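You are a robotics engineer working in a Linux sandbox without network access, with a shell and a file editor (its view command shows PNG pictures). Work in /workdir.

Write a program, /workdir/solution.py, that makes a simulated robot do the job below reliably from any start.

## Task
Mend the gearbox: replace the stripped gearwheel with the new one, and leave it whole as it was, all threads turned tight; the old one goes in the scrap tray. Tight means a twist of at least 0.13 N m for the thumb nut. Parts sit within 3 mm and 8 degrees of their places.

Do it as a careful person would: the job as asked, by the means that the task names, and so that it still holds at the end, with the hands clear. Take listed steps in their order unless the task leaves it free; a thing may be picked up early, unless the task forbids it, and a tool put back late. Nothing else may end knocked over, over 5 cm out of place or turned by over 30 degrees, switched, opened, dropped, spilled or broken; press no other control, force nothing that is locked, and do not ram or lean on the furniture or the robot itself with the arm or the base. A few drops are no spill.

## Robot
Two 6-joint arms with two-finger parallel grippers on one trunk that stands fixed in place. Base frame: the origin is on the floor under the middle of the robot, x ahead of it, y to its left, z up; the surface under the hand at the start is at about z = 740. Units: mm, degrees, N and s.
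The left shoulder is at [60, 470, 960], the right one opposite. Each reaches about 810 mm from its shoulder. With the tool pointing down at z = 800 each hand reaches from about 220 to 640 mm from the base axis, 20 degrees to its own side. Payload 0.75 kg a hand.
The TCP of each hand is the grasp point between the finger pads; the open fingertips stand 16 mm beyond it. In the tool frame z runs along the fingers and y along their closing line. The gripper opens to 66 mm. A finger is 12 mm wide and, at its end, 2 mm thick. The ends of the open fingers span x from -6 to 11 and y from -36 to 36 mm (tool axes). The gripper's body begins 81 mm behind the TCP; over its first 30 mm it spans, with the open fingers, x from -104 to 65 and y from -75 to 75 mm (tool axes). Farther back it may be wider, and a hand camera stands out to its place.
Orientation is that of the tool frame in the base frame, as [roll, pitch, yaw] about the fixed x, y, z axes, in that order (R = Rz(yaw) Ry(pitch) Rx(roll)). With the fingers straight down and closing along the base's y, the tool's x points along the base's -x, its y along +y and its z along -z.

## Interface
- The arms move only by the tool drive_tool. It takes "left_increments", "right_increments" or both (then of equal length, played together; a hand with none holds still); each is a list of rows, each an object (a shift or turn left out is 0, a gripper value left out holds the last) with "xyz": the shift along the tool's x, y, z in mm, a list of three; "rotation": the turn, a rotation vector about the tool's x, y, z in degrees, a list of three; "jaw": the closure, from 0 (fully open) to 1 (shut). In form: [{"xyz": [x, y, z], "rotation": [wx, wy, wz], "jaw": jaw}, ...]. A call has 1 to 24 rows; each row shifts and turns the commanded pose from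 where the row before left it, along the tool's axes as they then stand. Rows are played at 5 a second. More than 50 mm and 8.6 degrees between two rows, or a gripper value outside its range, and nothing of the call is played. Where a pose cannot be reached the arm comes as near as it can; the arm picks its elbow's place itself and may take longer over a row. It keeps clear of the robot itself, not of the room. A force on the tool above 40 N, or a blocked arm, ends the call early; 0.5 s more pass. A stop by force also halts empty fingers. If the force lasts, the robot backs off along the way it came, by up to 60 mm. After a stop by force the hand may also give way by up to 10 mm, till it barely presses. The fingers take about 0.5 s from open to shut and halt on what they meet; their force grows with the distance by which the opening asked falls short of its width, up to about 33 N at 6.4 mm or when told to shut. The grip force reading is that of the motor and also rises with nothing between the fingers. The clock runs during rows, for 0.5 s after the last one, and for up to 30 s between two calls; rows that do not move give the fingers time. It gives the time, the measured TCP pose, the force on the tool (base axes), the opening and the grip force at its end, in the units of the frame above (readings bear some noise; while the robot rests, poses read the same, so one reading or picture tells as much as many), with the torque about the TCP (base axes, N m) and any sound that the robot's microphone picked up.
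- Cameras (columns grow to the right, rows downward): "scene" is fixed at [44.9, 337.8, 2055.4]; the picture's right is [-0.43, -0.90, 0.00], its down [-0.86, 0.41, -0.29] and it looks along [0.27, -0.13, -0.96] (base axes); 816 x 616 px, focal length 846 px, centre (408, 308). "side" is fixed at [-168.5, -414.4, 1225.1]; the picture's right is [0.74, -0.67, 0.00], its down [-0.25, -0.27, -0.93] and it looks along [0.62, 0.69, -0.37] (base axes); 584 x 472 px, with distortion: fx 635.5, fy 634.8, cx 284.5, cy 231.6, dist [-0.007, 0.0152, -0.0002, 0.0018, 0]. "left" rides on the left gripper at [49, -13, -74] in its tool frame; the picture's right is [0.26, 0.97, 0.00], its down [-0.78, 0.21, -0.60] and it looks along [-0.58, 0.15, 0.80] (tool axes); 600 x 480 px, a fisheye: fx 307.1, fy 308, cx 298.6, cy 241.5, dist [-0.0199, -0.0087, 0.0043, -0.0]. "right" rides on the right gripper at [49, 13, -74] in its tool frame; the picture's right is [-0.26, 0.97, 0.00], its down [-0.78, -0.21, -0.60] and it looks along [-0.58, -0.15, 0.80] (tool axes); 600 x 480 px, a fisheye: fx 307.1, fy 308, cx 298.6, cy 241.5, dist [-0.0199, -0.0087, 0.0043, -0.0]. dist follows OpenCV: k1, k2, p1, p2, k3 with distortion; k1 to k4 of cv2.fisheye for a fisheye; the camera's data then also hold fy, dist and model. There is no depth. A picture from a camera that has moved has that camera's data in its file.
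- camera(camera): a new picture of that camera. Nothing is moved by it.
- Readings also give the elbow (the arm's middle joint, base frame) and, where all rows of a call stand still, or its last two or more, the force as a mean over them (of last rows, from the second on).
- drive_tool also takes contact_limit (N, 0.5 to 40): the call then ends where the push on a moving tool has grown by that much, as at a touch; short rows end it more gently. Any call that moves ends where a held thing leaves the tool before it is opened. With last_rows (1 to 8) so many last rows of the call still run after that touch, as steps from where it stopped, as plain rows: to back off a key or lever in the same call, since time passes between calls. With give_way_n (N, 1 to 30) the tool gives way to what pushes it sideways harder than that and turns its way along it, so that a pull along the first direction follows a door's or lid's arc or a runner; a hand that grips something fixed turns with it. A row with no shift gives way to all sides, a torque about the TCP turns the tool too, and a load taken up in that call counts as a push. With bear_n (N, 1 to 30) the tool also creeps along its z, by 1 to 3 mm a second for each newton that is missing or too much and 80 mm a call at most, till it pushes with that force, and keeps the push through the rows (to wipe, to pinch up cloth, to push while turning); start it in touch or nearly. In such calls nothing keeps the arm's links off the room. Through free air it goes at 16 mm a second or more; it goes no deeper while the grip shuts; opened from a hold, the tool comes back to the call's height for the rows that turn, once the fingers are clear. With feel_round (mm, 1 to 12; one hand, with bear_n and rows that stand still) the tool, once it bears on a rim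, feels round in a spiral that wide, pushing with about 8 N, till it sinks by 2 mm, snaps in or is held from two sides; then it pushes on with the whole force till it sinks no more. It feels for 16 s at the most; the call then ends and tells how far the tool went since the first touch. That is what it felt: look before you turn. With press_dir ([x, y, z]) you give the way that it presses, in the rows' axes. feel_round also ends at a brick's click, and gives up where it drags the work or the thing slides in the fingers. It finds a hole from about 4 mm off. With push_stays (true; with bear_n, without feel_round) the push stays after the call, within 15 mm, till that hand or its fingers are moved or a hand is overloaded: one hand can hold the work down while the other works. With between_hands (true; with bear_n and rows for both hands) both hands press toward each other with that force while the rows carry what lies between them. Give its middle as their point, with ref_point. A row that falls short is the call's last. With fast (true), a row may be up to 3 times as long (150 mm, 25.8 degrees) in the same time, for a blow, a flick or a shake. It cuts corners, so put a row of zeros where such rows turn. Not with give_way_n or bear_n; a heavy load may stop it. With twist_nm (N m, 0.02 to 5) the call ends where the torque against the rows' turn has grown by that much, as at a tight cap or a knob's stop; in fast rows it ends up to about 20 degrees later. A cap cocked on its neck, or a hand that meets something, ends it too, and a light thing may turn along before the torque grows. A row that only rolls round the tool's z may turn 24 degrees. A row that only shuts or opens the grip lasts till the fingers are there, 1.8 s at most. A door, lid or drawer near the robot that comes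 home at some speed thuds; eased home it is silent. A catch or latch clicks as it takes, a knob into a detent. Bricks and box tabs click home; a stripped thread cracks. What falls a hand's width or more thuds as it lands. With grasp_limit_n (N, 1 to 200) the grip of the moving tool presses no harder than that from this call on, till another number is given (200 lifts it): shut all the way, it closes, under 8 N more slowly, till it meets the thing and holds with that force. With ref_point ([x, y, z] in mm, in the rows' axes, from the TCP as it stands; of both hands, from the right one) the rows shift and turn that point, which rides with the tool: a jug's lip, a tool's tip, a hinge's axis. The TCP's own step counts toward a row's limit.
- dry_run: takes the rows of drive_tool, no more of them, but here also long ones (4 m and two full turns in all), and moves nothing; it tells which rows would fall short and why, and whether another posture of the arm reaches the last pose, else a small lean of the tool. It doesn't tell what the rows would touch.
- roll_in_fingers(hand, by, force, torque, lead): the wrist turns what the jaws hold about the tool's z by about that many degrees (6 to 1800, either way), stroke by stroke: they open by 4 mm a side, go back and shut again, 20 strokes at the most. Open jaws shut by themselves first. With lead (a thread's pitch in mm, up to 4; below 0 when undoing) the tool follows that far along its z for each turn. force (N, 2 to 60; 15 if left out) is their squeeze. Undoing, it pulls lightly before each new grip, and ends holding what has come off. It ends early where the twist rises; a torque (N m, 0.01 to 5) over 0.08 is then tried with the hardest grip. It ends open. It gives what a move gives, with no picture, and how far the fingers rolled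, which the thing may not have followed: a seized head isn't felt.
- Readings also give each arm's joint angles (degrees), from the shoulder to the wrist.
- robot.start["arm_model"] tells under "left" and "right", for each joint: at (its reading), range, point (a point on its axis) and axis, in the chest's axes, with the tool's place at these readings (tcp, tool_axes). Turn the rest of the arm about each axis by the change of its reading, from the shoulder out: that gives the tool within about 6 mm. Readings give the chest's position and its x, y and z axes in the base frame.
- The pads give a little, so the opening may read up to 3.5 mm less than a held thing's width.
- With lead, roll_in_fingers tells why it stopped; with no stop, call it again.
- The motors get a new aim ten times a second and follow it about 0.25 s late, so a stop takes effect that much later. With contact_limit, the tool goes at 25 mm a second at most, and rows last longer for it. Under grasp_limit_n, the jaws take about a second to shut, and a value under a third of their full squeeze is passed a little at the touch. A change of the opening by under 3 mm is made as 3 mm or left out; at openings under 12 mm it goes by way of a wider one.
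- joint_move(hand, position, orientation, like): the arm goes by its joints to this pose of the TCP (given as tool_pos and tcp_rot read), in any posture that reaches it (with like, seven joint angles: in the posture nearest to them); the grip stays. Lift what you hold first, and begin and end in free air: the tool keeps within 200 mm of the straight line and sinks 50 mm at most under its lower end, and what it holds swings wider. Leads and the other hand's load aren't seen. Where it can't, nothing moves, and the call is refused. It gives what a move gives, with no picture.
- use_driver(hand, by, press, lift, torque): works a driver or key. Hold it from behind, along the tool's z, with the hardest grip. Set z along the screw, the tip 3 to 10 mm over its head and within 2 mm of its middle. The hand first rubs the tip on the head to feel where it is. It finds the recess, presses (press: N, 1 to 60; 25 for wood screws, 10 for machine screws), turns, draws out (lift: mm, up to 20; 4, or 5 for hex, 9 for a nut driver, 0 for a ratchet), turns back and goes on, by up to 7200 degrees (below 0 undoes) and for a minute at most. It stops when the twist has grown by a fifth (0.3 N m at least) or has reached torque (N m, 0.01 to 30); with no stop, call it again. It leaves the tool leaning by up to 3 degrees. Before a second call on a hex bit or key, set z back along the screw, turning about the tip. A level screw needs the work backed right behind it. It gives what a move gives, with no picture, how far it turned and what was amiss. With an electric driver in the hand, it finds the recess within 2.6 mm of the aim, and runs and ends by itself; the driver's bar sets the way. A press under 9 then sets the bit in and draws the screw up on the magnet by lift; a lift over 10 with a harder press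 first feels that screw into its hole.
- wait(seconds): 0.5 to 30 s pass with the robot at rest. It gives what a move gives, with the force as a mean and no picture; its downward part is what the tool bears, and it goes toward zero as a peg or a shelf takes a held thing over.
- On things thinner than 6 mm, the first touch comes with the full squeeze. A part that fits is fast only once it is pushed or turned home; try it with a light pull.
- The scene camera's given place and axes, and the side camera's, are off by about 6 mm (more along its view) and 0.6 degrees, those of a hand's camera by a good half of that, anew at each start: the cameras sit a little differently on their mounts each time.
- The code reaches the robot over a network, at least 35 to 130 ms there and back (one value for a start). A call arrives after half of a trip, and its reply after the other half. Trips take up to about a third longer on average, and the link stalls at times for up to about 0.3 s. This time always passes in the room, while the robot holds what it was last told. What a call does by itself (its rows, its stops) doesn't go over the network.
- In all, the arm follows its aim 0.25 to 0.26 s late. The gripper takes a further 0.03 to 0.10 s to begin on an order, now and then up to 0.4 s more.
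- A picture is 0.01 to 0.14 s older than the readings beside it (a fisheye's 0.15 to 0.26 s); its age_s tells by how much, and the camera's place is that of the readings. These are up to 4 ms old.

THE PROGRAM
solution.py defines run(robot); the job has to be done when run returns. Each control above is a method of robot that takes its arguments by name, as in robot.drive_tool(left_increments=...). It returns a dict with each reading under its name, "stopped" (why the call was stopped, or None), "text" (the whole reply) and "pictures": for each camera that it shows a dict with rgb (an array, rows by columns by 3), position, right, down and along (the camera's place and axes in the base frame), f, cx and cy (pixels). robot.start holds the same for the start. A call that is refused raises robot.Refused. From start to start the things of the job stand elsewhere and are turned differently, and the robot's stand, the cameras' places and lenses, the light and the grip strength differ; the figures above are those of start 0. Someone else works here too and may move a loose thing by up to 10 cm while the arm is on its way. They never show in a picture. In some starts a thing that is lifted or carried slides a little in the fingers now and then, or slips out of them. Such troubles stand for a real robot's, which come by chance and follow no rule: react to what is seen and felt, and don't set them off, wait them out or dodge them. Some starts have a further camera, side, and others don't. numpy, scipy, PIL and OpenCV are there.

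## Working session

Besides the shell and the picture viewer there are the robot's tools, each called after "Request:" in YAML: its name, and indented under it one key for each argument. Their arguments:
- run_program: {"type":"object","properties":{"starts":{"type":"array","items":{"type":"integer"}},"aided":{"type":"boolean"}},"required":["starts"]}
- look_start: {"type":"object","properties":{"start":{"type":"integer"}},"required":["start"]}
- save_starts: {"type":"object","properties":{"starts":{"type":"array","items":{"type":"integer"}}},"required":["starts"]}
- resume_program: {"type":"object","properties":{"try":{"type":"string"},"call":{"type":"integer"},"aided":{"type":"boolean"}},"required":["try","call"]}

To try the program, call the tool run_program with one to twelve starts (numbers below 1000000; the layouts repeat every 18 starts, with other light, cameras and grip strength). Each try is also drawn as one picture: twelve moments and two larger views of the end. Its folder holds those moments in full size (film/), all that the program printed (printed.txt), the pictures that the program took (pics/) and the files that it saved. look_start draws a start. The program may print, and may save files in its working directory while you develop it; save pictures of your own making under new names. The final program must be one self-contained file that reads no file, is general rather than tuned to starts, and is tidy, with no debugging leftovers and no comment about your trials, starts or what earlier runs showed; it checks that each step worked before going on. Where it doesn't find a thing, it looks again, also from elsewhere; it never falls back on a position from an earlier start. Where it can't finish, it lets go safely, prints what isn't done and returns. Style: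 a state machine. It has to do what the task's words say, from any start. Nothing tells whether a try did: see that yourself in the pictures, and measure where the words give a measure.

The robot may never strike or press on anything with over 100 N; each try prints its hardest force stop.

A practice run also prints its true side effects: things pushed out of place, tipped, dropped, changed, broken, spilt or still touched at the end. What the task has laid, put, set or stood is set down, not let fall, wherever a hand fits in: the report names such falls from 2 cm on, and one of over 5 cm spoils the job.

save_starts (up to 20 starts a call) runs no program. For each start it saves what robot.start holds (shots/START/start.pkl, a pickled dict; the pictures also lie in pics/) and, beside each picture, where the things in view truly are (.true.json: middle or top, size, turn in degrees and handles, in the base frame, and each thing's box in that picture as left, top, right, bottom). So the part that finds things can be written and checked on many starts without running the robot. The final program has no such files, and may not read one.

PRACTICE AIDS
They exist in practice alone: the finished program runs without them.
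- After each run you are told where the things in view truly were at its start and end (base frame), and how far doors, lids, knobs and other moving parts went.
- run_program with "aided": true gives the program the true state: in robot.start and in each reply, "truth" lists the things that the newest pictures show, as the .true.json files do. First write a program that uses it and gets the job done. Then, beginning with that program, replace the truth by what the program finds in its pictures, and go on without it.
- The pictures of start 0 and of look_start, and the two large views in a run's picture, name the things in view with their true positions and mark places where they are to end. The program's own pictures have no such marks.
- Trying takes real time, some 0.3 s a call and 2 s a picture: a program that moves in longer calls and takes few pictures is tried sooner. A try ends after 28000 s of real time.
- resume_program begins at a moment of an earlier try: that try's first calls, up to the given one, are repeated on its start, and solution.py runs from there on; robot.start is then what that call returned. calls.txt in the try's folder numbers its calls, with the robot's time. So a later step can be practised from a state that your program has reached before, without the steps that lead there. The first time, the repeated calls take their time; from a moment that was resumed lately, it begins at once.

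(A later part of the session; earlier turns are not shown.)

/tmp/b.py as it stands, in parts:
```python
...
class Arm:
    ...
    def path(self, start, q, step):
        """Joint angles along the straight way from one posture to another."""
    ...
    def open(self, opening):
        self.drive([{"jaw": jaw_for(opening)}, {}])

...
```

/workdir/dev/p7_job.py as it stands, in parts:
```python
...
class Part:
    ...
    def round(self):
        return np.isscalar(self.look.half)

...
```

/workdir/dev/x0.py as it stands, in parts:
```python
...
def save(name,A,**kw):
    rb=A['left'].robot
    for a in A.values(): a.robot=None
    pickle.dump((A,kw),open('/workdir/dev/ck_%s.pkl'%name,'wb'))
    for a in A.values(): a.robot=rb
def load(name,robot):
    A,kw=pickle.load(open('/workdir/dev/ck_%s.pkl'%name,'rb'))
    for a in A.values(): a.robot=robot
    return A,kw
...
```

Request:
run_program:
  starts: [151,152,153,154,155,156,157,158,159,160,161,162]

```text
start 151: the program ran to its end; ended at 909 s after 554 calls; force stops 0; side effects: none; picture: runs/060_start151/film.png
truly, at the start (base frame, mm): gearbox bed middle [347.0, 99.0, 799.0], turned -55.0 degrees; idler gear middle [337.0, 112.0, 809.0], turned -55.0 degrees; gearwheel middle [501.0, 230.0, 757.0], turned -21.0 degrees; bearing bar middle [347.0, 99.0, 831.0], turned -55.0 degrees; thumb nut middle [311.0, 149.0, 843.0], turned -55.0 degrees; thumb nut middle [383.0, 48.0, 843.0], turned -55.0 degrees; stripped gearwheel middle [357.0, 85.0, 817.0], turned -55.0 degrees; scrap top [341.0, -84.0, 753.0], turned 92.0 degrees; scrap tray middle [341.0, -84.0, 760.0], turned 92.0 degrees; gearbox work board middle [352.0, 70.0, 744.0], turned -101.0 degrees; gearbox leaflet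 middle [696.0, 15.0, 873.0], turned -96.0 degrees; tape measure middle [650.0, 554.0, 773.0], turned -115.0 degrees
truly, at the end (base frame, mm): gearbox bed middle [344.0, 107.0, 799.0], turned -59.0 degrees; idler gear middle [335.0, 121.0, 809.0], turned -59.0 degrees; gearwheel middle [353.0, 92.0, 817.0], turned 26.0 degrees; bearing bar middle [343.0, 107.0, 831.0], turned -59.0 degrees; thumb nut middle [312.0, 160.0, 843.0], turned 146.0 degrees; thumb nut middle [376.0, 54.0, 843.0], turned -112.0 degrees; stripped gearwheel middle [334.0, -74.0, 761.0], turned -66.0 degrees; scrap top [341.0, -84.0, 753.0], turned 92.0 degrees; blue club t-shirt middle [464.0, -465.0, 775.0], its own corners (two of the hem, then the upper outer ends) [[488.0, -525.0, 741.0], [441.0, -474.0, 741.0], [475.0, -359.0, 741.0], [503.0, -440.0, 741.0]], the middle of its top edge [486.0, -449.0, 817.0], 17% lying open; tape measure middle [650.0, 554.0, 773.0], turned -115.0 degrees
The gearbox is mended, its nuts tightened to 0.23 and 0.22 N m; the stripped gearwheel is in the scrap tray.

start 152: the program ran to its end; ended at 1030 s after 613 calls; force stops 0; side effects: none; picture: runs/060_start152/film.png
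truly, at the start (base frame, mm): gearbox bed middle [427.0, 67.0, 799.0], turned -89.0 degrees; idler gear middle [427.0, 84.0, 809.0], turned -89.0 degrees; gearwheel middle [412.0, 219.0, 757.0], turned -49.0 degrees; bearing bar middle [427.0, 67.0, 831.0], turned -89.0 degrees; thumb nut middle [426.0, 129.0, 843.0], turned -89.0 degrees; thumb nut middle [429.0, 5.0, 843.0], turned -89.0 degrees; stripped gearwheel middle [428.0, 50.0, 817.0], turned -89.0 degrees; scrap top [472.0, -92.0, 753.0], turned 166.0 degrees; scrap tray middle [472.0, -92.0, 760.0], turned 166.0 degrees; gearbox work board middle [430.0, 41.0, 744.0], turned -92.0 degrees
truly, at the end (base frame, mm): gearbox bed middle [423.0, 68.0, 799.0], turned -88.0 degrees; idler gear middle [422.0, 85.0, 809.0], turned -88.0 degrees; gearwheel middle [423.0, 51.0, 817.0], turned 142.0 degrees; bearing bar middle [423.0, 67.0, 831.0], turned -88.0 degrees; thumb nut middle [421.0, 130.0, 843.0], turned 120.0 degrees; thumb nut middle [425.0, 6.0, 843.0], turned 128.0 degrees; stripped gearwheel middle [473.0, -94.0, 761.0], turned -154.0 degrees; scrap top [472.0, -93.0, 753.0], turned 166.0 degrees; blue club t-shirt middle [514.0, -415.0, 775.0], its own corners (two of the hem, then the upper outer ends) [[539.0, -474.0, 741.0], [491.0, -424.0, 741.0], [525.0, -309.0, 741.0], [553.0, -390.0, 741.0]], the middle of its top edge [536.0, -399.0, 817.0], 17% lying open
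The gearbox is mended, its nuts tightened to 0.23 and 0.24 N m; the stripped gearwheel is in the scrap tray.

start 153: the program ran to its end; ended at 1131 s after 729 calls; force stops 0; side effects: none; picture: runs/060_start153/film.png
truly, at the start (base frame, mm): gearbox bed middle [402.0, 69.0, 799.0], turned -81.0 degrees; idler gear middle [400.0, 86.0, 809.0], turned -81.0 degrees; gearwheel middle [550.0, 230.0, 757.0], turned 35.0 degrees; bearing bar middle [402.0, 69.0, 831.0], turned -81.0 degrees; thumb nut middle [393.0, 130.0, 843.0], turned -81.0 degrees; thumb nut middle [411.0, 8.0, 843.0], turned -81.0 degrees; stripped gearwheel middle [405.0, 52.0, 817.0], turned -81.0 degrees; scrap top [457.0, -85.0, 753.0], turned -96.0 degrees; scrap tray middle [457.0, -85.0, 760.0], turned -96.0 degrees; gearbox work board middle [434.0, 87.0, 744.0], turned -96.0 degrees; gearbox leaflet middle [724.0, 117.0, 873.0], turned -82.0 degrees
truly, at the end (base frame, mm): gearbox bed middle [400.0, 71.0, 799.0], turned -81.0 degrees; idler gear middle [397.0, 87.0, 809.0], turned -81.0 degrees; gearwheel middle [403.0, 54.0, 817.0], turned 70.0 degrees; bearing bar middle [400.0, 71.0, 831.0], turned -81.0 degrees; thumb nut middle [391.0, 132.0, 843.0], turned -65.0 degrees; thumb nut middle [409.0, 9.0, 843.0], turned -174.0 degrees; stripped gearwheel middle [458.0, -84.0, 761.0], turned -113.0 degrees; scrap top [458.0, -85.0, 753.0], turned -96.0 degrees; blue club t-shirt middle [514.0, -415.0, 775.0], its own corners (two of the hem, then the upper outer ends) [[539.0, -474.0, 741.0], [491.0, -424.0, 741.0], [525.0, -309.0, 741.0], [553.0, -390.0, 741.0]], the middle of its top edge [536.0, -399.0, 817.0], 17% lying open
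The gearbox is mended, its nuts tightened to 0.23 and 0.22 N m; the stripped gearwheel is in the scrap tray.

start 154: the program ran to its end; ended at 955 s after 574 calls; force stops 0; side effects: none; picture: runs/060_start154/film.png
truly, at the start (base frame, mm): gearbox bed middle [412.0, 80.0, 799.0], turned -68.0 degrees; idler gear middle [406.0, 96.0, 809.0], turned -68.0 degrees; gearwheel middle [543.0, 60.0, 757.0], turned -173.0 degrees; bearing bar middle [412.0, 80.0, 831.0], turned -68.0 degrees; thumb nut middle [389.0, 138.0, 843.0], turned -68.0 degrees; thumb nut middle [435.0, 23.0, 843.0], turned -68.0 degrees; stripped gearwheel middle [419.0, 65.0, 817.0], turned -68.0 degrees; scrap top [448.0, -94.0, 753.0], turned 33.0 degrees; scrap tray middle [448.0, -94.0, 760.0], turned 33.0 degrees; gearbox work board middle [431.0, 47.0, 744.0], turned -95.0 degrees
truly, at the end (base frame, mm): gearbox bed middle [410.0, 81.0, 799.0], turned -68.0 degrees; idler gear middle [404.0, 97.0, 809.0], turned -68.0 degrees; gearwheel middle [416.0, 65.0, 817.0], turned -168.0 degrees; bearing bar middle [410.0, 81.0, 831.0], turned -68.0 degrees; thumb nut middle [387.0, 139.0, 843.0], turned -171.0 degrees; thumb nut middle [433.0, 23.0, 843.0], turned -124.0 degrees; stripped gearwheel middle [448.0, -100.0, 761.0], turned -118.0 degrees; scrap top [449.0, -95.0, 753.0], turned 33.0 degrees; blue club t-shirt middle [514.0, -415.0, 775.0], its own corners (two of the hem, then the upper outer ends) [[538.0, -475.0, 741.0], [491.0, -424.0, 741.0], [525.0, -309.0, 741.0], [553.0, -390.0, 741.0]], the middle of its top edge [536.0, -399.0, 817.0], 17% lying open
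While screwing the thumb nuts tight: the right thumb nut is not where it was.
The gearbox is mended, its nuts tightened to 0.22 and 0.23 N m; the stripped gearwheel is in the scrap tray.

start 155: the program ran to its end; ended at 1007 s after 642 calls; force stops 0; side effects: none; picture: runs/060_start155/film.png
truly, at the start (base frame, mm): gearbox bed middle [407.0, 74.0, 799.0], turned -104.0 degrees; idler gear middle [411.0, 91.0, 809.0], turned -104.0 degrees; gearwheel middle [510.0, 122.0, 757.0], turned -79.0 degrees; bearing bar middle [406.0, 74.0, 831.0], turned -104.0 degrees; thumb nut middle [422.0, 134.0, 843.0], turned -104.0 degrees; thumb nut middle [391.0, 14.0, 843.0], turned -104.0 degrees; stripped gearwheel middle [402.0, 58.0, 817.0], turned -104.0 degrees; scrap top [459.0, -111.0, 753.0], turned -93.0 degrees; scrap tray middle [459.0, -111.0, 760.0], turned -93.0 degrees; gearbox work board middle [428.0, 59.0, 744.0], turned -93.0 degrees; blue club t-shirt middle [514.0, -415.0, 775.0], its own corners (two of the hem, then the upper outer ends) [[538.0, -475.0, 741.0], [491.0, -424.0, 741.0], [525.0, -309.0, 741.0], [553.0, -390.0, 741.0]], the middle of its top edge [536.0, -399.0, 817.0], 17% lying open
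truly, at the end (base frame, mm): gearbox bed middle [401.0, 76.0, 799.0], turned -104.0 degrees; idler gear middle [405.0, 92.0, 809.0], turned -105.0 degrees; gearwheel middle [397.0, 59.0, 817.0], turned -78.0 degrees; bearing bar middle [401.0, 76.0, 831.0], turned -104.0 degrees; thumb nut middle [416.0, 136.0, 843.0], turned 114.0 degrees; thumb nut middle [385.0, 16.0, 843.0], turned 97.0 degrees; stripped gearwheel middle [459.0, -109.0, 761.0], turned -121.0 degrees; scrap top [460.0, -111.0, 753.0], turned -93.0 degrees; blue club t-shirt middle [514.0, -415.0, 775.0], its own corners (two of the hem, then the upper outer ends) [[538.0, -475.0, 741.0], [491.0, -424.0, 741.0], [525.0, -309.0, 741.0], [553.0, -390.0, 741.0]], the middle of its top edge [536.0, -399.0, 817.0], 17% lying open
The gearbox is mended, its nuts tightened to 0.26 and 0.23 N m; the stripped gearwheel is in the scrap tray.

start 156: the program ran to its end; ended at 936 s after 599 calls; force stops 0; side effects: none; picture: runs/060_start156/film.png
truly, at the start (base frame, mm): gearbox bed middle [384.0, 77.0, 799.0], turned -83.0 degrees; idler gear middle [382.0, 94.0, 809.0], turned -83.0 degrees; gearwheel middle [411.0, 267.0, 757.0], turned 91.0 degrees; bearing bar middle [384.0, 77.0, 831.0], turned -83.0 degrees; thumb nut middle [377.0, 139.0, 843.0], turned -83.0 degrees; thumb nut middle [392.0, 16.0, 843.0], turned -83.0 degrees; stripped gearwheel middle [386.0, 60.0, 817.0], turned -83.0 degrees; scrap top [398.0, -131.0, 753.0], turned -100.0 degrees; scrap tray middle [398.0, -131.0, 760.0], turned -100.0 degrees; gearbox work board middle [389.0, 42.0, 744.0], turned -100.0 degrees; gearbox leaflet middle [671.0, 192.0, 873.0], turned -90.0 degrees
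truly, at the end (base frame, mm): gearbox bed middle [382.0, 78.0, 799.0], turned -83.0 degrees; idler gear middle [381.0, 95.0, 809.0], turned -83.0 degrees; gearwheel middle [384.0, 61.0, 817.0], turned 55.0 degrees; bearing bar middle [382.0, 79.0, 831.0], turned -83.0 degrees; thumb nut middle [375.0, 140.0, 843.0], turned -174.0 degrees; thumb nut middle [390.0, 17.0, 843.0], turned -133.0 degrees; stripped gearwheel middle [394.0, -130.0, 761.0], turned -114.0 degrees; scrap top [399.0, -131.0, 753.0], turned -100.0 degrees; blue club t-shirt middle [464.0, -415.0, 775.0], its own corners (two of the hem, then the upper outer ends) [[489.0, -475.0, 741.0], [441.0, -424.0, 741.0], [475.0, -309.0, 741.0], [503.0, -390.0, 741.0]], the middle of its top edge [486.0, -399.0, 817.0], 17% lying open; scrap tray middle [399.0, -131.0, 760.0], turned -100.0 degrees; tape measure middle [650.0, 604.0, 773.0], turned -115.0 degrees
The gearbox is mended, its nuts tightened to 0.21 and 0.23 N m; the stripped gearwheel is in the scrap tray.

start 157: the program ran to its end; ended at 1304 s after 878 calls; force stops 0; side effects: none; picture: runs/060_start157/film.png
truly, at the start (base frame, mm): gearbox bed middle [386.0, -8.0, 799.0], turned -121.0 degrees; idler gear middle [395.0, 7.0, 809.0], turned -121.0 degrees; gearwheel middle [422.0, 205.0, 757.0], turned 141.0 degrees; bearing bar middle [386.0, -8.0, 831.0], turned -121.0 degrees; thumb nut middle [418.0, 46.0, 843.0], turned -121.0 degrees; thumb nut middle [354.0, -61.0, 843.0], turned -121.0 degrees; stripped gearwheel middle [377.0, -22.0, 817.0], turned -121.0 degrees; scrap top [395.0, -168.0, 753.0], turned 6.0 degrees; scrap tray middle [395.0, -168.0, 760.0], turned 6.0 degrees; gearbox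 work board middle [421.0, -19.0, 744.0], turned -91.0 degrees; gearbox leaflet middle [684.0, 8.0, 873.0], turned -83.0 degrees; blue club t-shirt middle [464.0, -465.0, 775.0], its own corners (two of the hem, then the upper outer ends) [[488.0, -525.0, 741.0], [441.0, -474.0, 741.0], [475.0, -359.0, 741.0], [503.0, -440.0, 741.0]], the middle of its top edge [486.0, -449.0, 817.0], 17% lying open
truly, at the end (base frame, mm): gearbox bed middle [385.0, 0.0, 799.0], turned -121.0 degrees; idler gear middle [393.0, 14.0, 809.0], turned -121.0 degrees; gearwheel middle [376.0, -15.0, 817.0], turned 49.0 degrees; bearing bar middle [385.0, 0.0, 831.0], turned -121.0 degrees; thumb nut middle [416.0, 53.0, 843.0], turned -153.0 degrees; thumb nut middle [353.0, -53.0, 843.0], turned 98.0 degrees; stripped gearwheel middle [396.0, -168.0, 761.0], turned -139.0 degrees; scrap top [395.0, -169.0, 753.0], turned 6.0 degrees; blue club t-shirt middle [464.0, -465.0, 775.0], its own corners (two of the hem, then the upper outer ends) [[488.0, -525.0, 741.0], [441.0, -474.0, 741.0], [475.0, -359.0, 741.0], [503.0, -440.0, 741.0]], the middle of its top edge [486.0, -449.0, 817.0], 17% lying open; scrap tray middle [395.0, -169.0, 760.0], turned 6.0 degrees; tape measure middle [650.0, 554.0, 773.0], turned -115.0 degrees
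The gearbox is mended, its nuts tightened to 0.21 and 0.24 N m; the stripped gearwheel is in the scrap tray.

start 158: the program ran to its end; ended at 1029 s after 665 calls; force stops 0; side effects: none; picture: runs/060_start158/film.png
truly, at the start (base frame, mm): gearbox bed middle [368.0, 118.0, 799.0], turned -82.0 degrees; idler gear middle [366.0, 135.0, 809.0], turned -82.0 degrees; gearwheel middle [478.0, 288.0, 757.0], turned 34.0 degrees; bearing bar middle [368.0, 118.0, 831.0], turned -82.0 degrees; thumb nut middle [360.0, 180.0, 843.0], turned -82.0 degrees; thumb nut middle [376.0, 57.0, 843.0], turned -82.0 degrees; stripped gearwheel middle [370.0, 102.0, 817.0], turned -82.0 degrees; scrap top [500.0, -20.0, 753.0], turned -113.0 degrees; gearbox work board middle [416.0, 57.0, 744.0], turned -88.0 degrees; scrap tray middle [500.0, -20.0, 760.0], turned -113.0 degrees
truly, at the end (base frame, mm): gearbox bed middle [357.0, 118.0, 799.0], turned -83.0 degrees; idler gear middle [354.0, 135.0, 809.0], turned -83.0 degrees; gearwheel middle [359.0, 101.0, 817.0], turned 48.0 degrees; bearing bar middle [356.0, 119.0, 831.0], turned -83.0 degrees; thumb nut middle [349.0, 180.0, 843.0], turned -83.0 degrees; thumb nut middle [364.0, 57.0, 843.0], turned 138.0 degrees; stripped gearwheel middle [491.0, -35.0, 761.0], turned -157.0 degrees; scrap top [499.0, -28.0, 753.0], turned -113.0 degrees; blue club t-shirt middle [564.0, -465.0, 775.0], its own corners (two of the hem, then the upper outer ends) [[588.0, -525.0, 741.0], [541.0, -474.0, 741.0], [575.0, -359.0, 741.0], [603.0, -440.0, 741.0]], the middle of its top edge [586.0, -449.0, 817.0], 17% lying open
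The gearbox is mended, its nuts tightened to 0.25 and 0.23 N m; the stripped gearwheel is in the scrap tray.

start 159: the program ran to its end; ended at 922 s after 578 calls; force stops 0; side effects: none; picture: runs/060_start159/film.png
truly, at the start (base frame, mm): gearbox bed middle [348.0, 40.0, 799.0], turned -87.0 degrees; idler gear middle [347.0, 57.0, 809.0], turned -87.0 degrees; gearwheel middle [456.0, 52.0, 757.0], turned -11.0 degrees; bearing bar middle [348.0, 40.0, 831.0], turned -87.0 degrees; thumb nut middle [345.0, 102.0, 843.0], turned -87.0 degrees; thumb nut middle [351.0, -22.0, 843.0], turned -87.0 degrees; stripped gearwheel middle [349.0, 23.0, 817.0], turned -87.0 degrees; scrap top [373.0, -165.0, 753.0], turned -99.0 degrees; scrap tray middle [373.0, -165.0, 760.0], turned -99.0 degrees; gearbox work board middle [360.0, 7.0, 744.0], turned -99.0 degrees; gearbox leaflet middle [666.0, 25.0, 873.0], turned -99.0 degrees; blue club t-shirt middle [464.0, -465.0, 775.0], its own corners (two of the hem, then the upper outer ends) [[488.0, -525.0, 741.0], [441.0, -474.0, 741.0], [475.0, -359.0, 741.0], [503.0, -440.0, 741.0]], the middle of its top edge [486.0, -449.0, 817.0], 17% lying open
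truly, at the end (base frame, mm): gearbox bed middle [348.0, 41.0, 799.0], turned -86.0 degrees; idler gear middle [347.0, 58.0, 809.0], turned -86.0 degrees; gearwheel middle [349.0, 24.0, 817.0], turned 97.0 degrees; bearing bar middle [348.0, 42.0, 831.0], turned -87.0 degrees; thumb nut middle [344.0, 103.0, 843.0], turned -136.0 degrees; thumb nut middle [351.0, -21.0, 843.0], turned -139.0 degrees; stripped gearwheel middle [378.0, -166.0, 761.0], turned -105.0 degrees; scrap top [378.0, -168.0, 753.0], turned -99.0 degrees; blue club t-shirt middle [464.0, -465.0, 775.0], its own corners (two of the hem, then the upper outer ends) [[488.0, -525.0, 741.0], [441.0, -474.0, 741.0], [475.0, -359.0, 741.0], [503.0, -440.0, 741.0]], the middle of its top edge [486.0, -449.0, 817.0], 17% lying open; scrap tray middle [378.0, -168.0, 760.0], turned -99.0 degrees; tape measure middle [650.0, 554.0, 773.0], turned -115.0 degrees
The gearbox is mended, its nuts tightened to 0.23 and 0.21 N m; the stripped gearwheel is in the scrap tray.

start 160: the program ran to its end; ended at 947 s after 565 calls; force stops 0; side effects: none; picture: runs/060_start160/film.png
truly, at the start (base frame, mm): gearbox bed middle [355.0, 87.0, 799.0], turned -70.0 degrees; idler gear middle [349.0, 103.0, 809.0], turned -70.0 degrees; gearwheel middle [410.0, 245.0, 757.0], turned 40.0 degrees; bearing bar middle [355.0, 87.0, 831.0], turned -70.0 degrees; thumb nut middle [334.0, 146.0, 843.0], turned -70.0 degrees; thumb nut middle [376.0, 29.0, 843.0], turned -70.0 degrees; stripped gearwheel middle [361.0, 71.0, 817.0], turned -70.0 degrees; scrap top [349.0, -108.0, 753.0], turned -14.0 degrees; scrap tray middle [349.0, -108.0, 760.0], turned -14.0 degrees; gearbox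 work board middle [325.0, 53.0, 744.0], turned -87.0 degrees; gearbox leaflet middle [662.0, 47.0, 873.0], turned -85.0 degrees
truly, at the end (base frame, mm): gearbox bed middle [352.0, 90.0, 799.0], turned -70.0 degrees; idler gear middle [346.0, 106.0, 809.0], turned -70.0 degrees; gearwheel middle [358.0, 74.0, 817.0], turned 158.0 degrees; bearing bar middle [352.0, 90.0, 831.0], turned -70.0 degrees; thumb nut middle [331.0, 148.0, 843.0], turned -60.0 degrees; thumb nut middle [373.0, 32.0, 843.0], turned -137.0 degrees; stripped gearwheel middle [342.0, -97.0, 761.0], turned -54.0 degrees; scrap top [349.0, -108.0, 753.0], turned -14.0 degrees; blue club t-shirt middle [464.0, -415.0, 775.0], its own corners (two of the hem, then the upper outer ends) [[489.0, -475.0, 741.0], [441.0, -424.0, 741.0], [475.0, -309.0, 741.0], [503.0, -390.0, 741.0]], the middle of its top edge [486.0, -399.0, 817.0], 17% lying open; scrap tray middle [349.0, -108.0, 760.0], turned -14.0 degrees; tape measure middle [650.0, 604.0, 773.0], turned -115.0 degrees
The gearbox is mended, its nuts tightened to 0.22 and 0.21 N m; the stripped gearwheel is in the scrap tray.

start 161: the program ran to its end; ended at 852 s after 525 calls; force stops 0; side effects: none; picture: runs/060_start161/film.png
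truly, at the start (base frame, mm): gearbox bed middle [326.0, 200.0, 799.0], turned -86.0 degrees; idler gear middle [325.0, 217.0, 809.0], turned -86.0 degrees; gearwheel middle [436.0, 254.0, 757.0], turned -82.0 degrees; bearing bar middle [326.0, 200.0, 831.0], turned -86.0 degrees; thumb nut middle [322.0, 262.0, 843.0], turned -86.0 degrees; thumb nut middle [330.0, 138.0, 843.0], turned -86.0 degrees; stripped gearwheel middle [327.0, 183.0, 817.0], turned -86.0 degrees; scrap top [457.0, -46.0, 753.0], turned -12.0 degrees; gearbox work board middle [395.0, 67.0, 744.0], turned -88.0 degrees; scrap tray middle [457.0, -46.0, 760.0], turned -12.0 degrees; tape measure middle [650.0, 554.0, 773.0], turned -115.0 degrees; gearbox leaflet middle [684.0, 144.0, 873.0], turned -101.0 degrees
truly, at the end (base frame, mm): gearbox bed middle [320.0, 204.0, 799.0], turned -90.0 degrees; idler gear middle [319.0, 221.0, 809.0], turned -90.0 degrees; gearwheel middle [319.0, 187.0, 817.0], turned -71.0 degrees; bearing bar middle [320.0, 204.0, 831.0], turned -89.0 degrees; thumb nut middle [319.0, 266.0, 843.0], turned 126.0 degrees; thumb nut middle [320.0, 142.0, 843.0], turned -2.0 degrees; stripped gearwheel middle [450.0, -36.0, 761.0], turned -63.0 degrees; scrap top [457.0, -46.0, 753.0], turned -12.0 degrees; blue club t-shirt middle [464.0, -465.0, 775.0], its own corners (two of the hem, then the upper outer ends) [[488.0, -525.0, 741.0], [441.0, -474.0, 741.0], [475.0, -359.0, 741.0], [503.0, -440.0, 741.0]], the middle of its top edge [486.0, -449.0, 817.0], 17% lying open; tape measure middle [650.0, 554.0, 773.0], turned -115.0 degrees
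The gearbox is mended, its nuts tightened to 0.22 and 0.22 N m; the stripped gearwheel is in the scrap tray.

start 162: the program ran to its end; ended at 814 s after 502 calls; force stops 0; side effects: none; picture: runs/060_start162/film.png
truly, at the start (base frame, mm): gearbox bed middle [357.0, 122.0, 799.0], turned -65.0 degrees; idler gear middle [350.0, 137.0, 809.0], turned -65.0 degrees; gearwheel middle [414.0, 327.0, 757.0], turned 135.0 degrees; bearing bar middle [357.0, 122.0, 831.0], turned -65.0 degrees; thumb nut middle [330.0, 178.0, 843.0], turned -65.0 degrees; thumb nut middle [383.0, 66.0, 843.0], turned -65.0 degrees; stripped gearwheel middle [364.0, 106.0, 817.0], turned -65.0 degrees; scrap top [445.0, -42.0, 753.0], turned 149.0 degrees; scrap tray middle [445.0, -42.0, 760.0], turned 149.0 degrees; gearbox work board middle [388.0, 107.0, 744.0], turned -81.0 degrees; gearbox leaflet middle [704.0, 207.0, 873.0], turned -97.0 degrees; tape measure middle [700.0, 604.0, 773.0], turned -115.0 degrees
truly, at the end (base frame, mm): gearbox bed middle [349.0, 127.0, 799.0], turned -67.0 degrees; idler gear middle [343.0, 143.0, 809.0], turned -67.0 degrees; gearwheel middle [356.0, 112.0, 817.0], turned 165.0 degrees; bearing bar middle [349.0, 127.0, 831.0], turned -67.0 degrees; thumb nut middle [325.0, 185.0, 843.0], turned -132.0 degrees; thumb nut middle [373.0, 70.0, 843.0], turned -131.0 degrees; stripped gearwheel middle [435.0, -31.0, 761.0], turned -70.0 degrees; scrap top [445.0, -42.0, 753.0], turned 149.0 degrees; blue club t-shirt middle [514.0, -415.0, 775.0], its own corners (two of the hem, then the upper outer ends) [[538.0, -475.0, 741.0], [491.0, -424.0, 741.0], [525.0, -309.0, 741.0], [553.0, -390.0, 741.0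]], the middle of its top edge [536.0, -399.0, 817.0], 17% lying open; gearbox work board middle [388.0, 107.0, 744.0], turned -81.0 degrees
The gearbox is mended, its nuts tightened to 0.21 and 0.25 N m; the stripped gearwheel is in the scrap tray.
```

View /workdir/runs/060_start157/film.png

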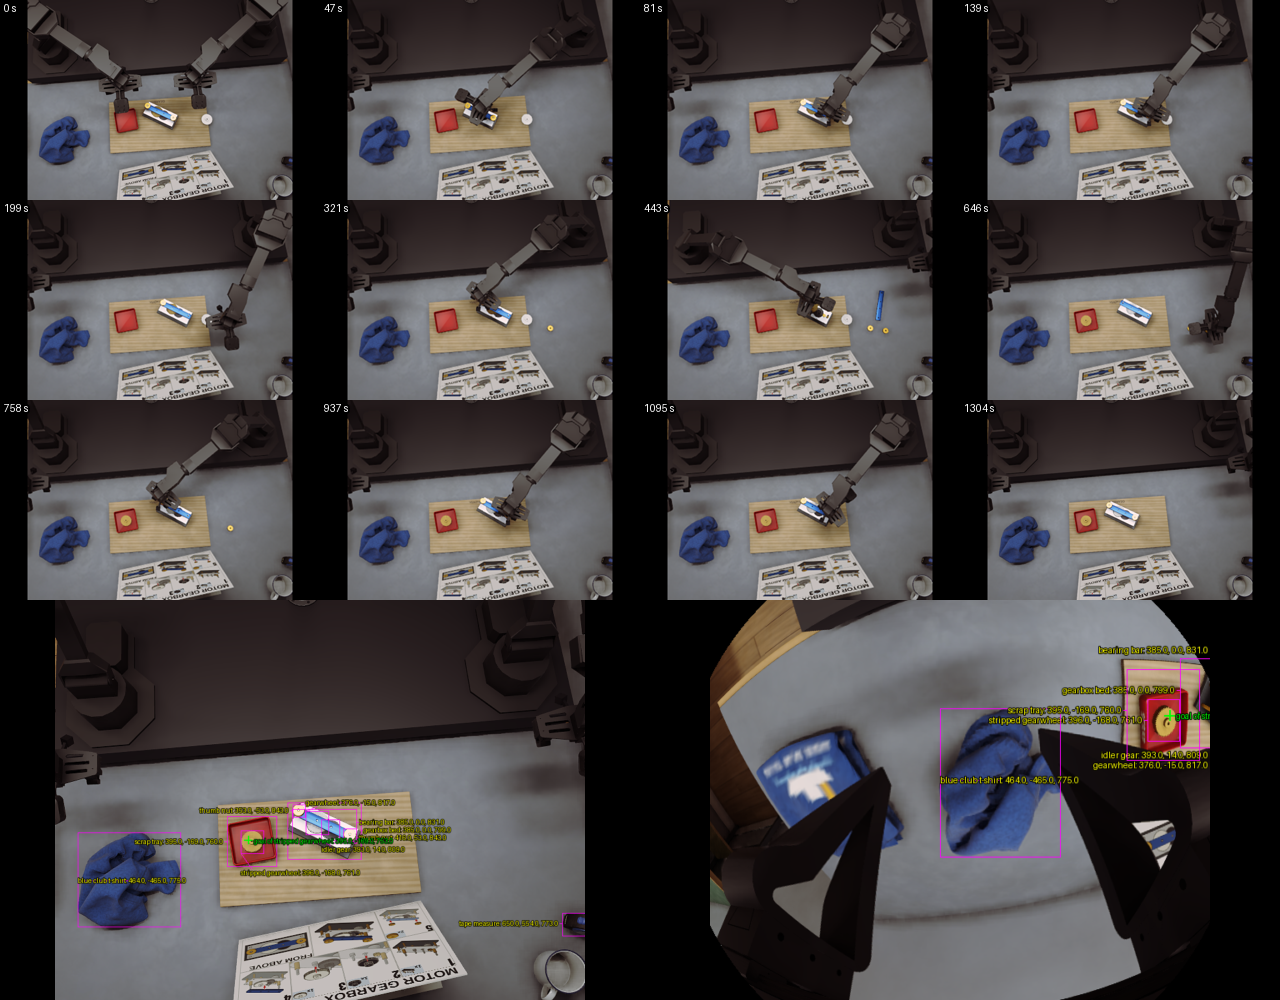

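```bash
cd /workdir/runs; ls 060_start157; cat 060_start157/printed.txt; python - <<'E'
import json,glob,os
import numpy as np
for f in sorted(glob.glob('060_start157/pics/*_left.json')):
    d=json.load(open(f));print(os.path.basename(f)[:3],np.round(d['position']).astype(int).tolist(),end=' | ')
E
```

```text
calls.txt
film
film.png
pics
printed.txt
solution.py
The gearbox is mended, its nuts tightened to 0.21 and 0.24 N m; the stripped gearwheel is in the scrap tray.
000 [283, 109, 1076] | 006 [242, 458, 1066] | 009 [242, 458, 1066] | 022 [341, 46, 1010] | 024 [290, 9, 1009] | 027 [383, 68, 1007] | 029 [334, 37, 1007] | 032 [302, 437, 1113] | 034 [335, 40, 1009] | 037 [403, 47, 963] | 040 [402, 45, 932] | 054 [336, 90, 1013] | 057 [337, 89, 1014] | 062 [460, 99, 955] | 065 [460, 98, 931] | 074 [460, 99, 934] | 082 [460, 99, 935] | 092 [460, 99, 936] | 100 [461, 98, 935] | 109 [460, 98, 938] | 121 [460, 99, 938] | 128 [460, 98, 939] | 133 [448, 75, 960] | 136 [430, 328, 974] | 139 [423, 219, 973] | 142 [452, 356, 868] | 152 [338, 88, 1013] | 157 [391, -14, 954] | 159 [391, -16, 930] | 170 [391, -16, 932] | 177 [391, -16, 933] | 186 [391, -16, 935] | 195 [390, -17, 937] | 203 [390, -16, 937] | 211 [390, -16, 934] | 217 [390, -16, 936] | 224 [373, -36, 956] | 227 [450, 272, 973] | 231 [472, 424, 867] | 240 [336, 85, 1012] | 243 [392, 104, 971] | 245 [392, 104, 934] | 249 [392, 105, 952] | 252 [322, 228, 973] | 256 [316, 375, 867] | 303 [373, 224, 989] | 305 [373, 208, 899] | 307 [372, 207, 860] | 312 [372, 206, 854] | 314 [373, 206, 870] | 317 [373, 94, 971] | 320 [376, 92, 929] | 328 [374, 93, 926] | 331 [374, 92, 930] | 343 [374, 92, 925] | 346 [374, 94, 929] | 350 [374, 92, 925] | 353 [374, 92, 929] | 356 [375, 91, 926] | 359 [374, 93, 929] | 362 [374, 92, 925] | 366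 [375, 93, 930] | 369 [376, 92, 925] | 372 [374, 94, 930] | 375 [375, 93, 920] | 377 [375, 94, 902] | 381 [374, 92, 937] | 384 [321, 374, 976] | 386 [317, 372, 885] | 389 [318, 373, 849] | 395 [319, 372, 844] | 397 [316, 373, 857] | 400 [413, 89, 970] | 402 [412, 92, 946] | 414 [394, 106, 938] | 416 [393, 106, 919] | 420 [393, 106, 955] | 423 [437, 374, 980] | 426 [474, 423, 887] | 428 [472, 424, 853] | 432 [474, 422, 845] | 435 [473, 422, 861] | 438 [351, 51, 976] | 440 [354, 52, 952] | 444 [352, 52, 943] | 447 [354, 53, 950] | 453 [353, 52, 946] | 456 [352, 54, 950] | 465 [353, 52, 941] | 467 [352, 53, 937] | 471 [353, 53, 972] | 473 [339, 85, 1014] | 477 [369, -35, 960] | 479 [373, -37, 935] | 487 [369, -37, 935] | 494 [370, -38, 938] | 501 [368, -36, 934] | 509 [370, -38, 937] | 516 [370, -39, 938] | 523 [365, -38, 935] | 547 [339, 56, 933] | 558 [422, 313, 981] | 561 [453, 354, 888] | 563 [450, 354, 851] | 568 [453, 352, 845] | 570 [451, 352, 859] | 573 [423, 153, 974] | 575 [421, 155, 949] | 581 [422, 155, 940] | 583 [421, 156, 935] | 587 [420, 156, 972] | 589 [331, 88, 1012] | 593 [448, 72, 962] | 595 [445, 71, 937] | 604 [445, 72, 941] | 611 [446, 71, 938] | 618 [445, 72, 942] | 626 [444, 71, 941] | 633 [445, 72, 941] | 643 [444, 73, 937] | 680 [445, 73, 935] | 714 [444, 74, 934] | 750 [443, 74, 930] | 786 [443, 75, 931] | 823 [441, 77, 931] | 848 [403, 163, 931] | 869 [406, 167, 932] | 893 [402, 165, 928] | 915 [328, 92, 1012] | 917 [364, 142, 971] | 919 [297, 45, 970] | 921 [332, 94, 1016] | 923 [391, 117, 968] | 925 [389, 116, 930] | 938 [335, 44, 1007] | 
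```

```bash
cd /workdir/runs; python - <<'E'
from PIL import Image,ImageDraw
ids=[581,583,587,593,595,604,611,618,626,633,643,680,714,750,786]
W=Image.new('RGB',(1500,3*300))
for i,k in enumerate(ids):
    im=Image.open('060_start157/pics/%03d_left.png'%k).crop((215,130,415,330)).resize((300,300),Image.LANCZOS);ImageDraw.Draw(im).text((3,3),str(k),fill=(0,255,0));W.paste(im,(i%5*300,i//5*300))
W.save('/tmp/a.png')
E
```

```text
(no output)
```

View /tmp/a.png

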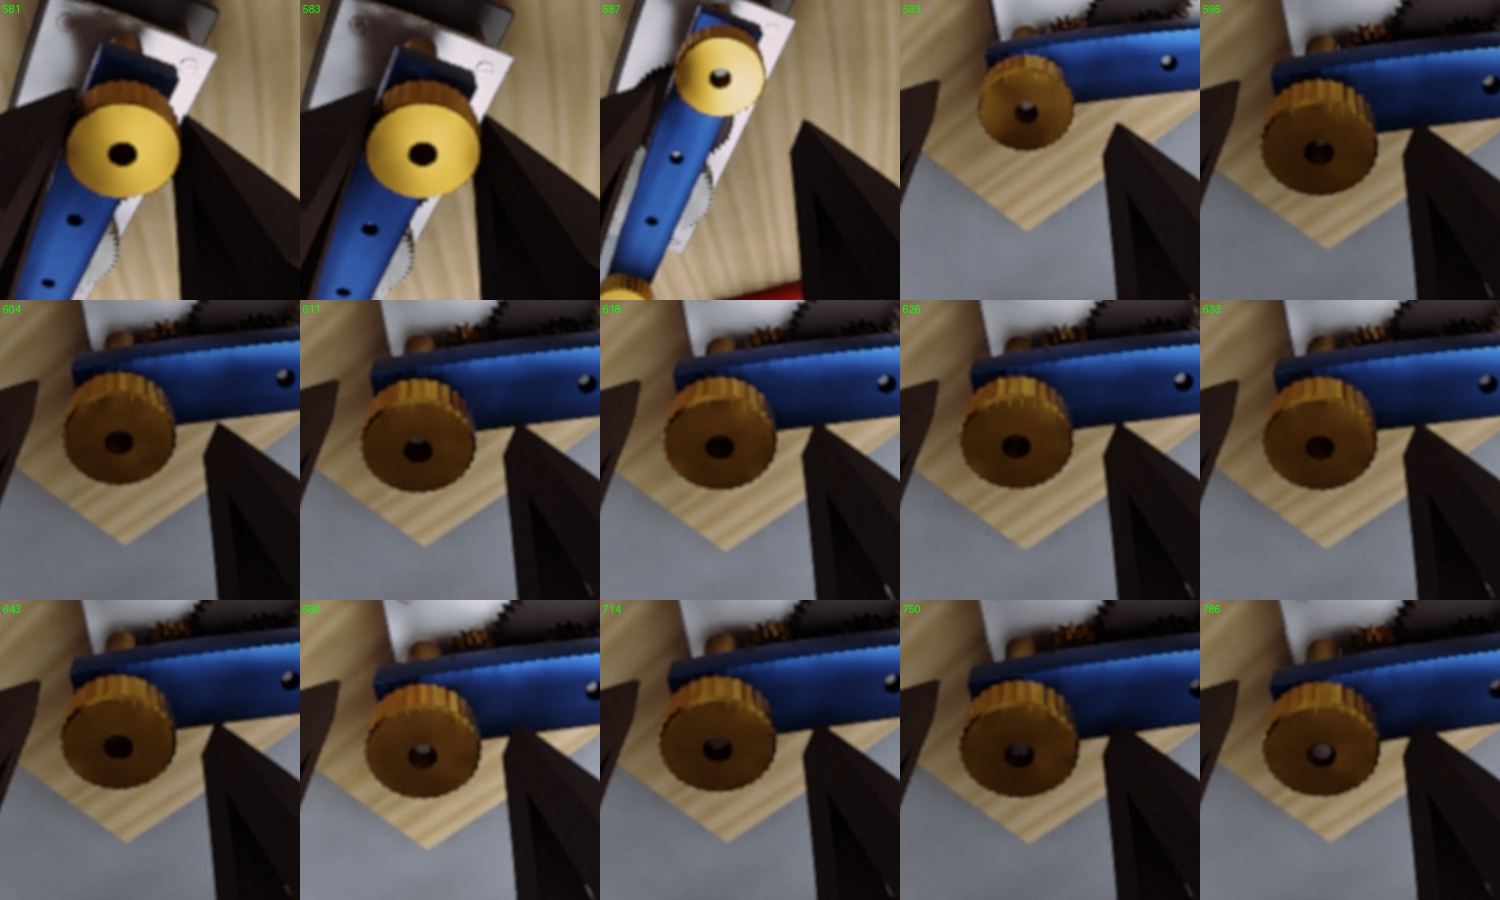

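```bash
cd /workdir; sed -n 1,40p solution.py; grep -n "#" solution.py | cut -c1-170; grep -n -E "open\(|import |print\(|truth|pickle|sleep" solution.py | cut -c1-160; python -m pyflakes solution.py 2>&1 | head; cmp solution.py dev/cand_060.py && echo same
```

```text
"""Mends the gearbox: nuts and bearing bar off, stripped gearwheel to the scrap tray, new one on, bar on, nuts tight.

The hand cameras measure everything relative to the fingers by fitting the parts' outlines to the pictures.
`Job` is the state machine; `Cell` knows what is where and handles parts; `Arm` steers one soft, sticky arm.
"""
import itertools
from collections import Counter
from contextlib import suppress
from dataclasses import dataclass, replace
from enum import Enum

import cv2
import numpy as np
from scipy.spatial.transform import Rotation

# ------------------------------------------------------------------ geometry


def frame(R=None, p=(0, 0, 0)):
    M = np.eye(4)
    if R is not None:
        M[:3, :3] = R
    M[:3, 3] = p
    return M


def turn(v):
    """Rotation matrix of a rotation vector in degrees."""
    return cv2.Rodrigues(np.radians(np.asarray(v, float)))[0]


def turn_of(R):
    return Rotation.from_matrix(R).as_rotvec(degrees=True)


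def rot_z(angle):
    return turn((0, 0, angle))


def shift(x=0.0, y=0.0, z=0.0):
16:# ------------------------------------------------------------------ geometry
113:# ------------------------------------------------------------------ pictures
215:# ------------------------------------------------------------------ solids and their outlines
385:# ------------------------------------------------------------------ fingers
387:# Silhouette edges of a finger in tool axes, y counted outward from its gripping face:
388:# the tip, the edge away from the camera and the outer ridge.
446:# ------------------------------------------------------------------ arms
450:ROLL_RUN_UP = 1.5  # the roll sticks too hard for smaller steps, so it backs off first
452:EASY_SPAN = 575.0  # from shoulder to wrist; an arm that is stretched farther steers badly
453:# Degrees by which a joint's command must lead it before it moves down (first row) or up (second row).
457:ROLL_FRICTION = 0.05  # N m
729:# ------------------------------------------------------------------ the parts, in mm
759:# What shows of a part only once it has fallen over.
788:# ------------------------------------------------------------------ finding things by colour and shape
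790:EDGE_ON = 0.25  # a disc that is foreshortened to less than this would match any straight edge
964:# ------------------------------------------------------------------ choosing a pose for the hand
966:PINCH = np.array([1.0, 0.0, 12.5])  # where the pads take a thing, in tool axes
969:LEAN_RANGE = (-42, 53)  # any farther, and the gripper's body meets the table
970:# The tilts at which a part may be left, each with a cost. Its edge and its back are stages in turning it over.
973:# Cross sections of a finger: z, then its extent in x and, outward from the gripping face, in y.
1032:# ------------------------------------------------------------------ the cell: what is where, and handling it
1035:SIDE_LIMIT = 505.0  # the hands go no farther to the side than about their own shoulders
1037:BODY_LIMIT = 252.0  # at the height of the table, the robot keeps its grippers ahead of this x
1038:TURNING_LINE = 400.0  # at this y a hand has room to lean both ways
1040:# How far a thing may lie from where it is expected: x, y, z in mm and the turns about them in degrees.
1048:OUT_OF_REACH = 600  # the cost of a grasp that is not even tried
1133:        self.errand = None  # an arm, and the part that it is to fetch for the other one
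1139:    # ---- what stands where
1240:    # ---- moving
1263:    # ---- looking
1486:    # ---- taking and leaving
1512:        part.in_hand[1, 3] -= apply(part.in_hand, (0, 0, part.pinch_height))[1]  # the fingers centre what they shut on
1587:        # A part is stood on its edge from the side, since only from there can the hand lean far enough both ways.
1718:# ------------------------------------------------------------------ the job
1722:SEATED, TIGHT_ENOUGH, TIGHT = 0.07, 0.17, 0.21  # N m
1767:    # ---- states
1843:                self.box = box  # the two arms disagree by more than the gearbox has moved
1931:    # ---- the survey
1957:    # ---- the place to work at
1988:    # ---- fitting parts
2010:            other.fallen |= other.look is part.look  # its twin too, since the one may be taken for the other
6:import itertools
7:from collections import Counter
8:from contextlib import suppress
9:from dataclasses import dataclass, replace
10:from enum import Enum
12:import cv2
13:import numpy as np
14:from scipy.spatial.transform import Rotation
705:    def open(self, opening):
721:            self.open(opening)
1557:        arm.open(24)
1575:        arm.open(part.width + spare)
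1762:                print(f"While {self.state.value}: {trouble}.")
1886:        print(f"The gearbox is mended, its nuts tightened to {twists} N m; the stripped gearwheel is in the scrap tray.")
1897:                arm.open(arm.opening + 16)
1925:                    arm.open(arm.opening + 16)
1928:        print("Not done:", "; ".join(step.value for step in steps[steps.index(self.step):steps.index(State.RECOVER)]) + ".")
2028:            arm.open(42)
python3.13: No module named pyflakes
same
```

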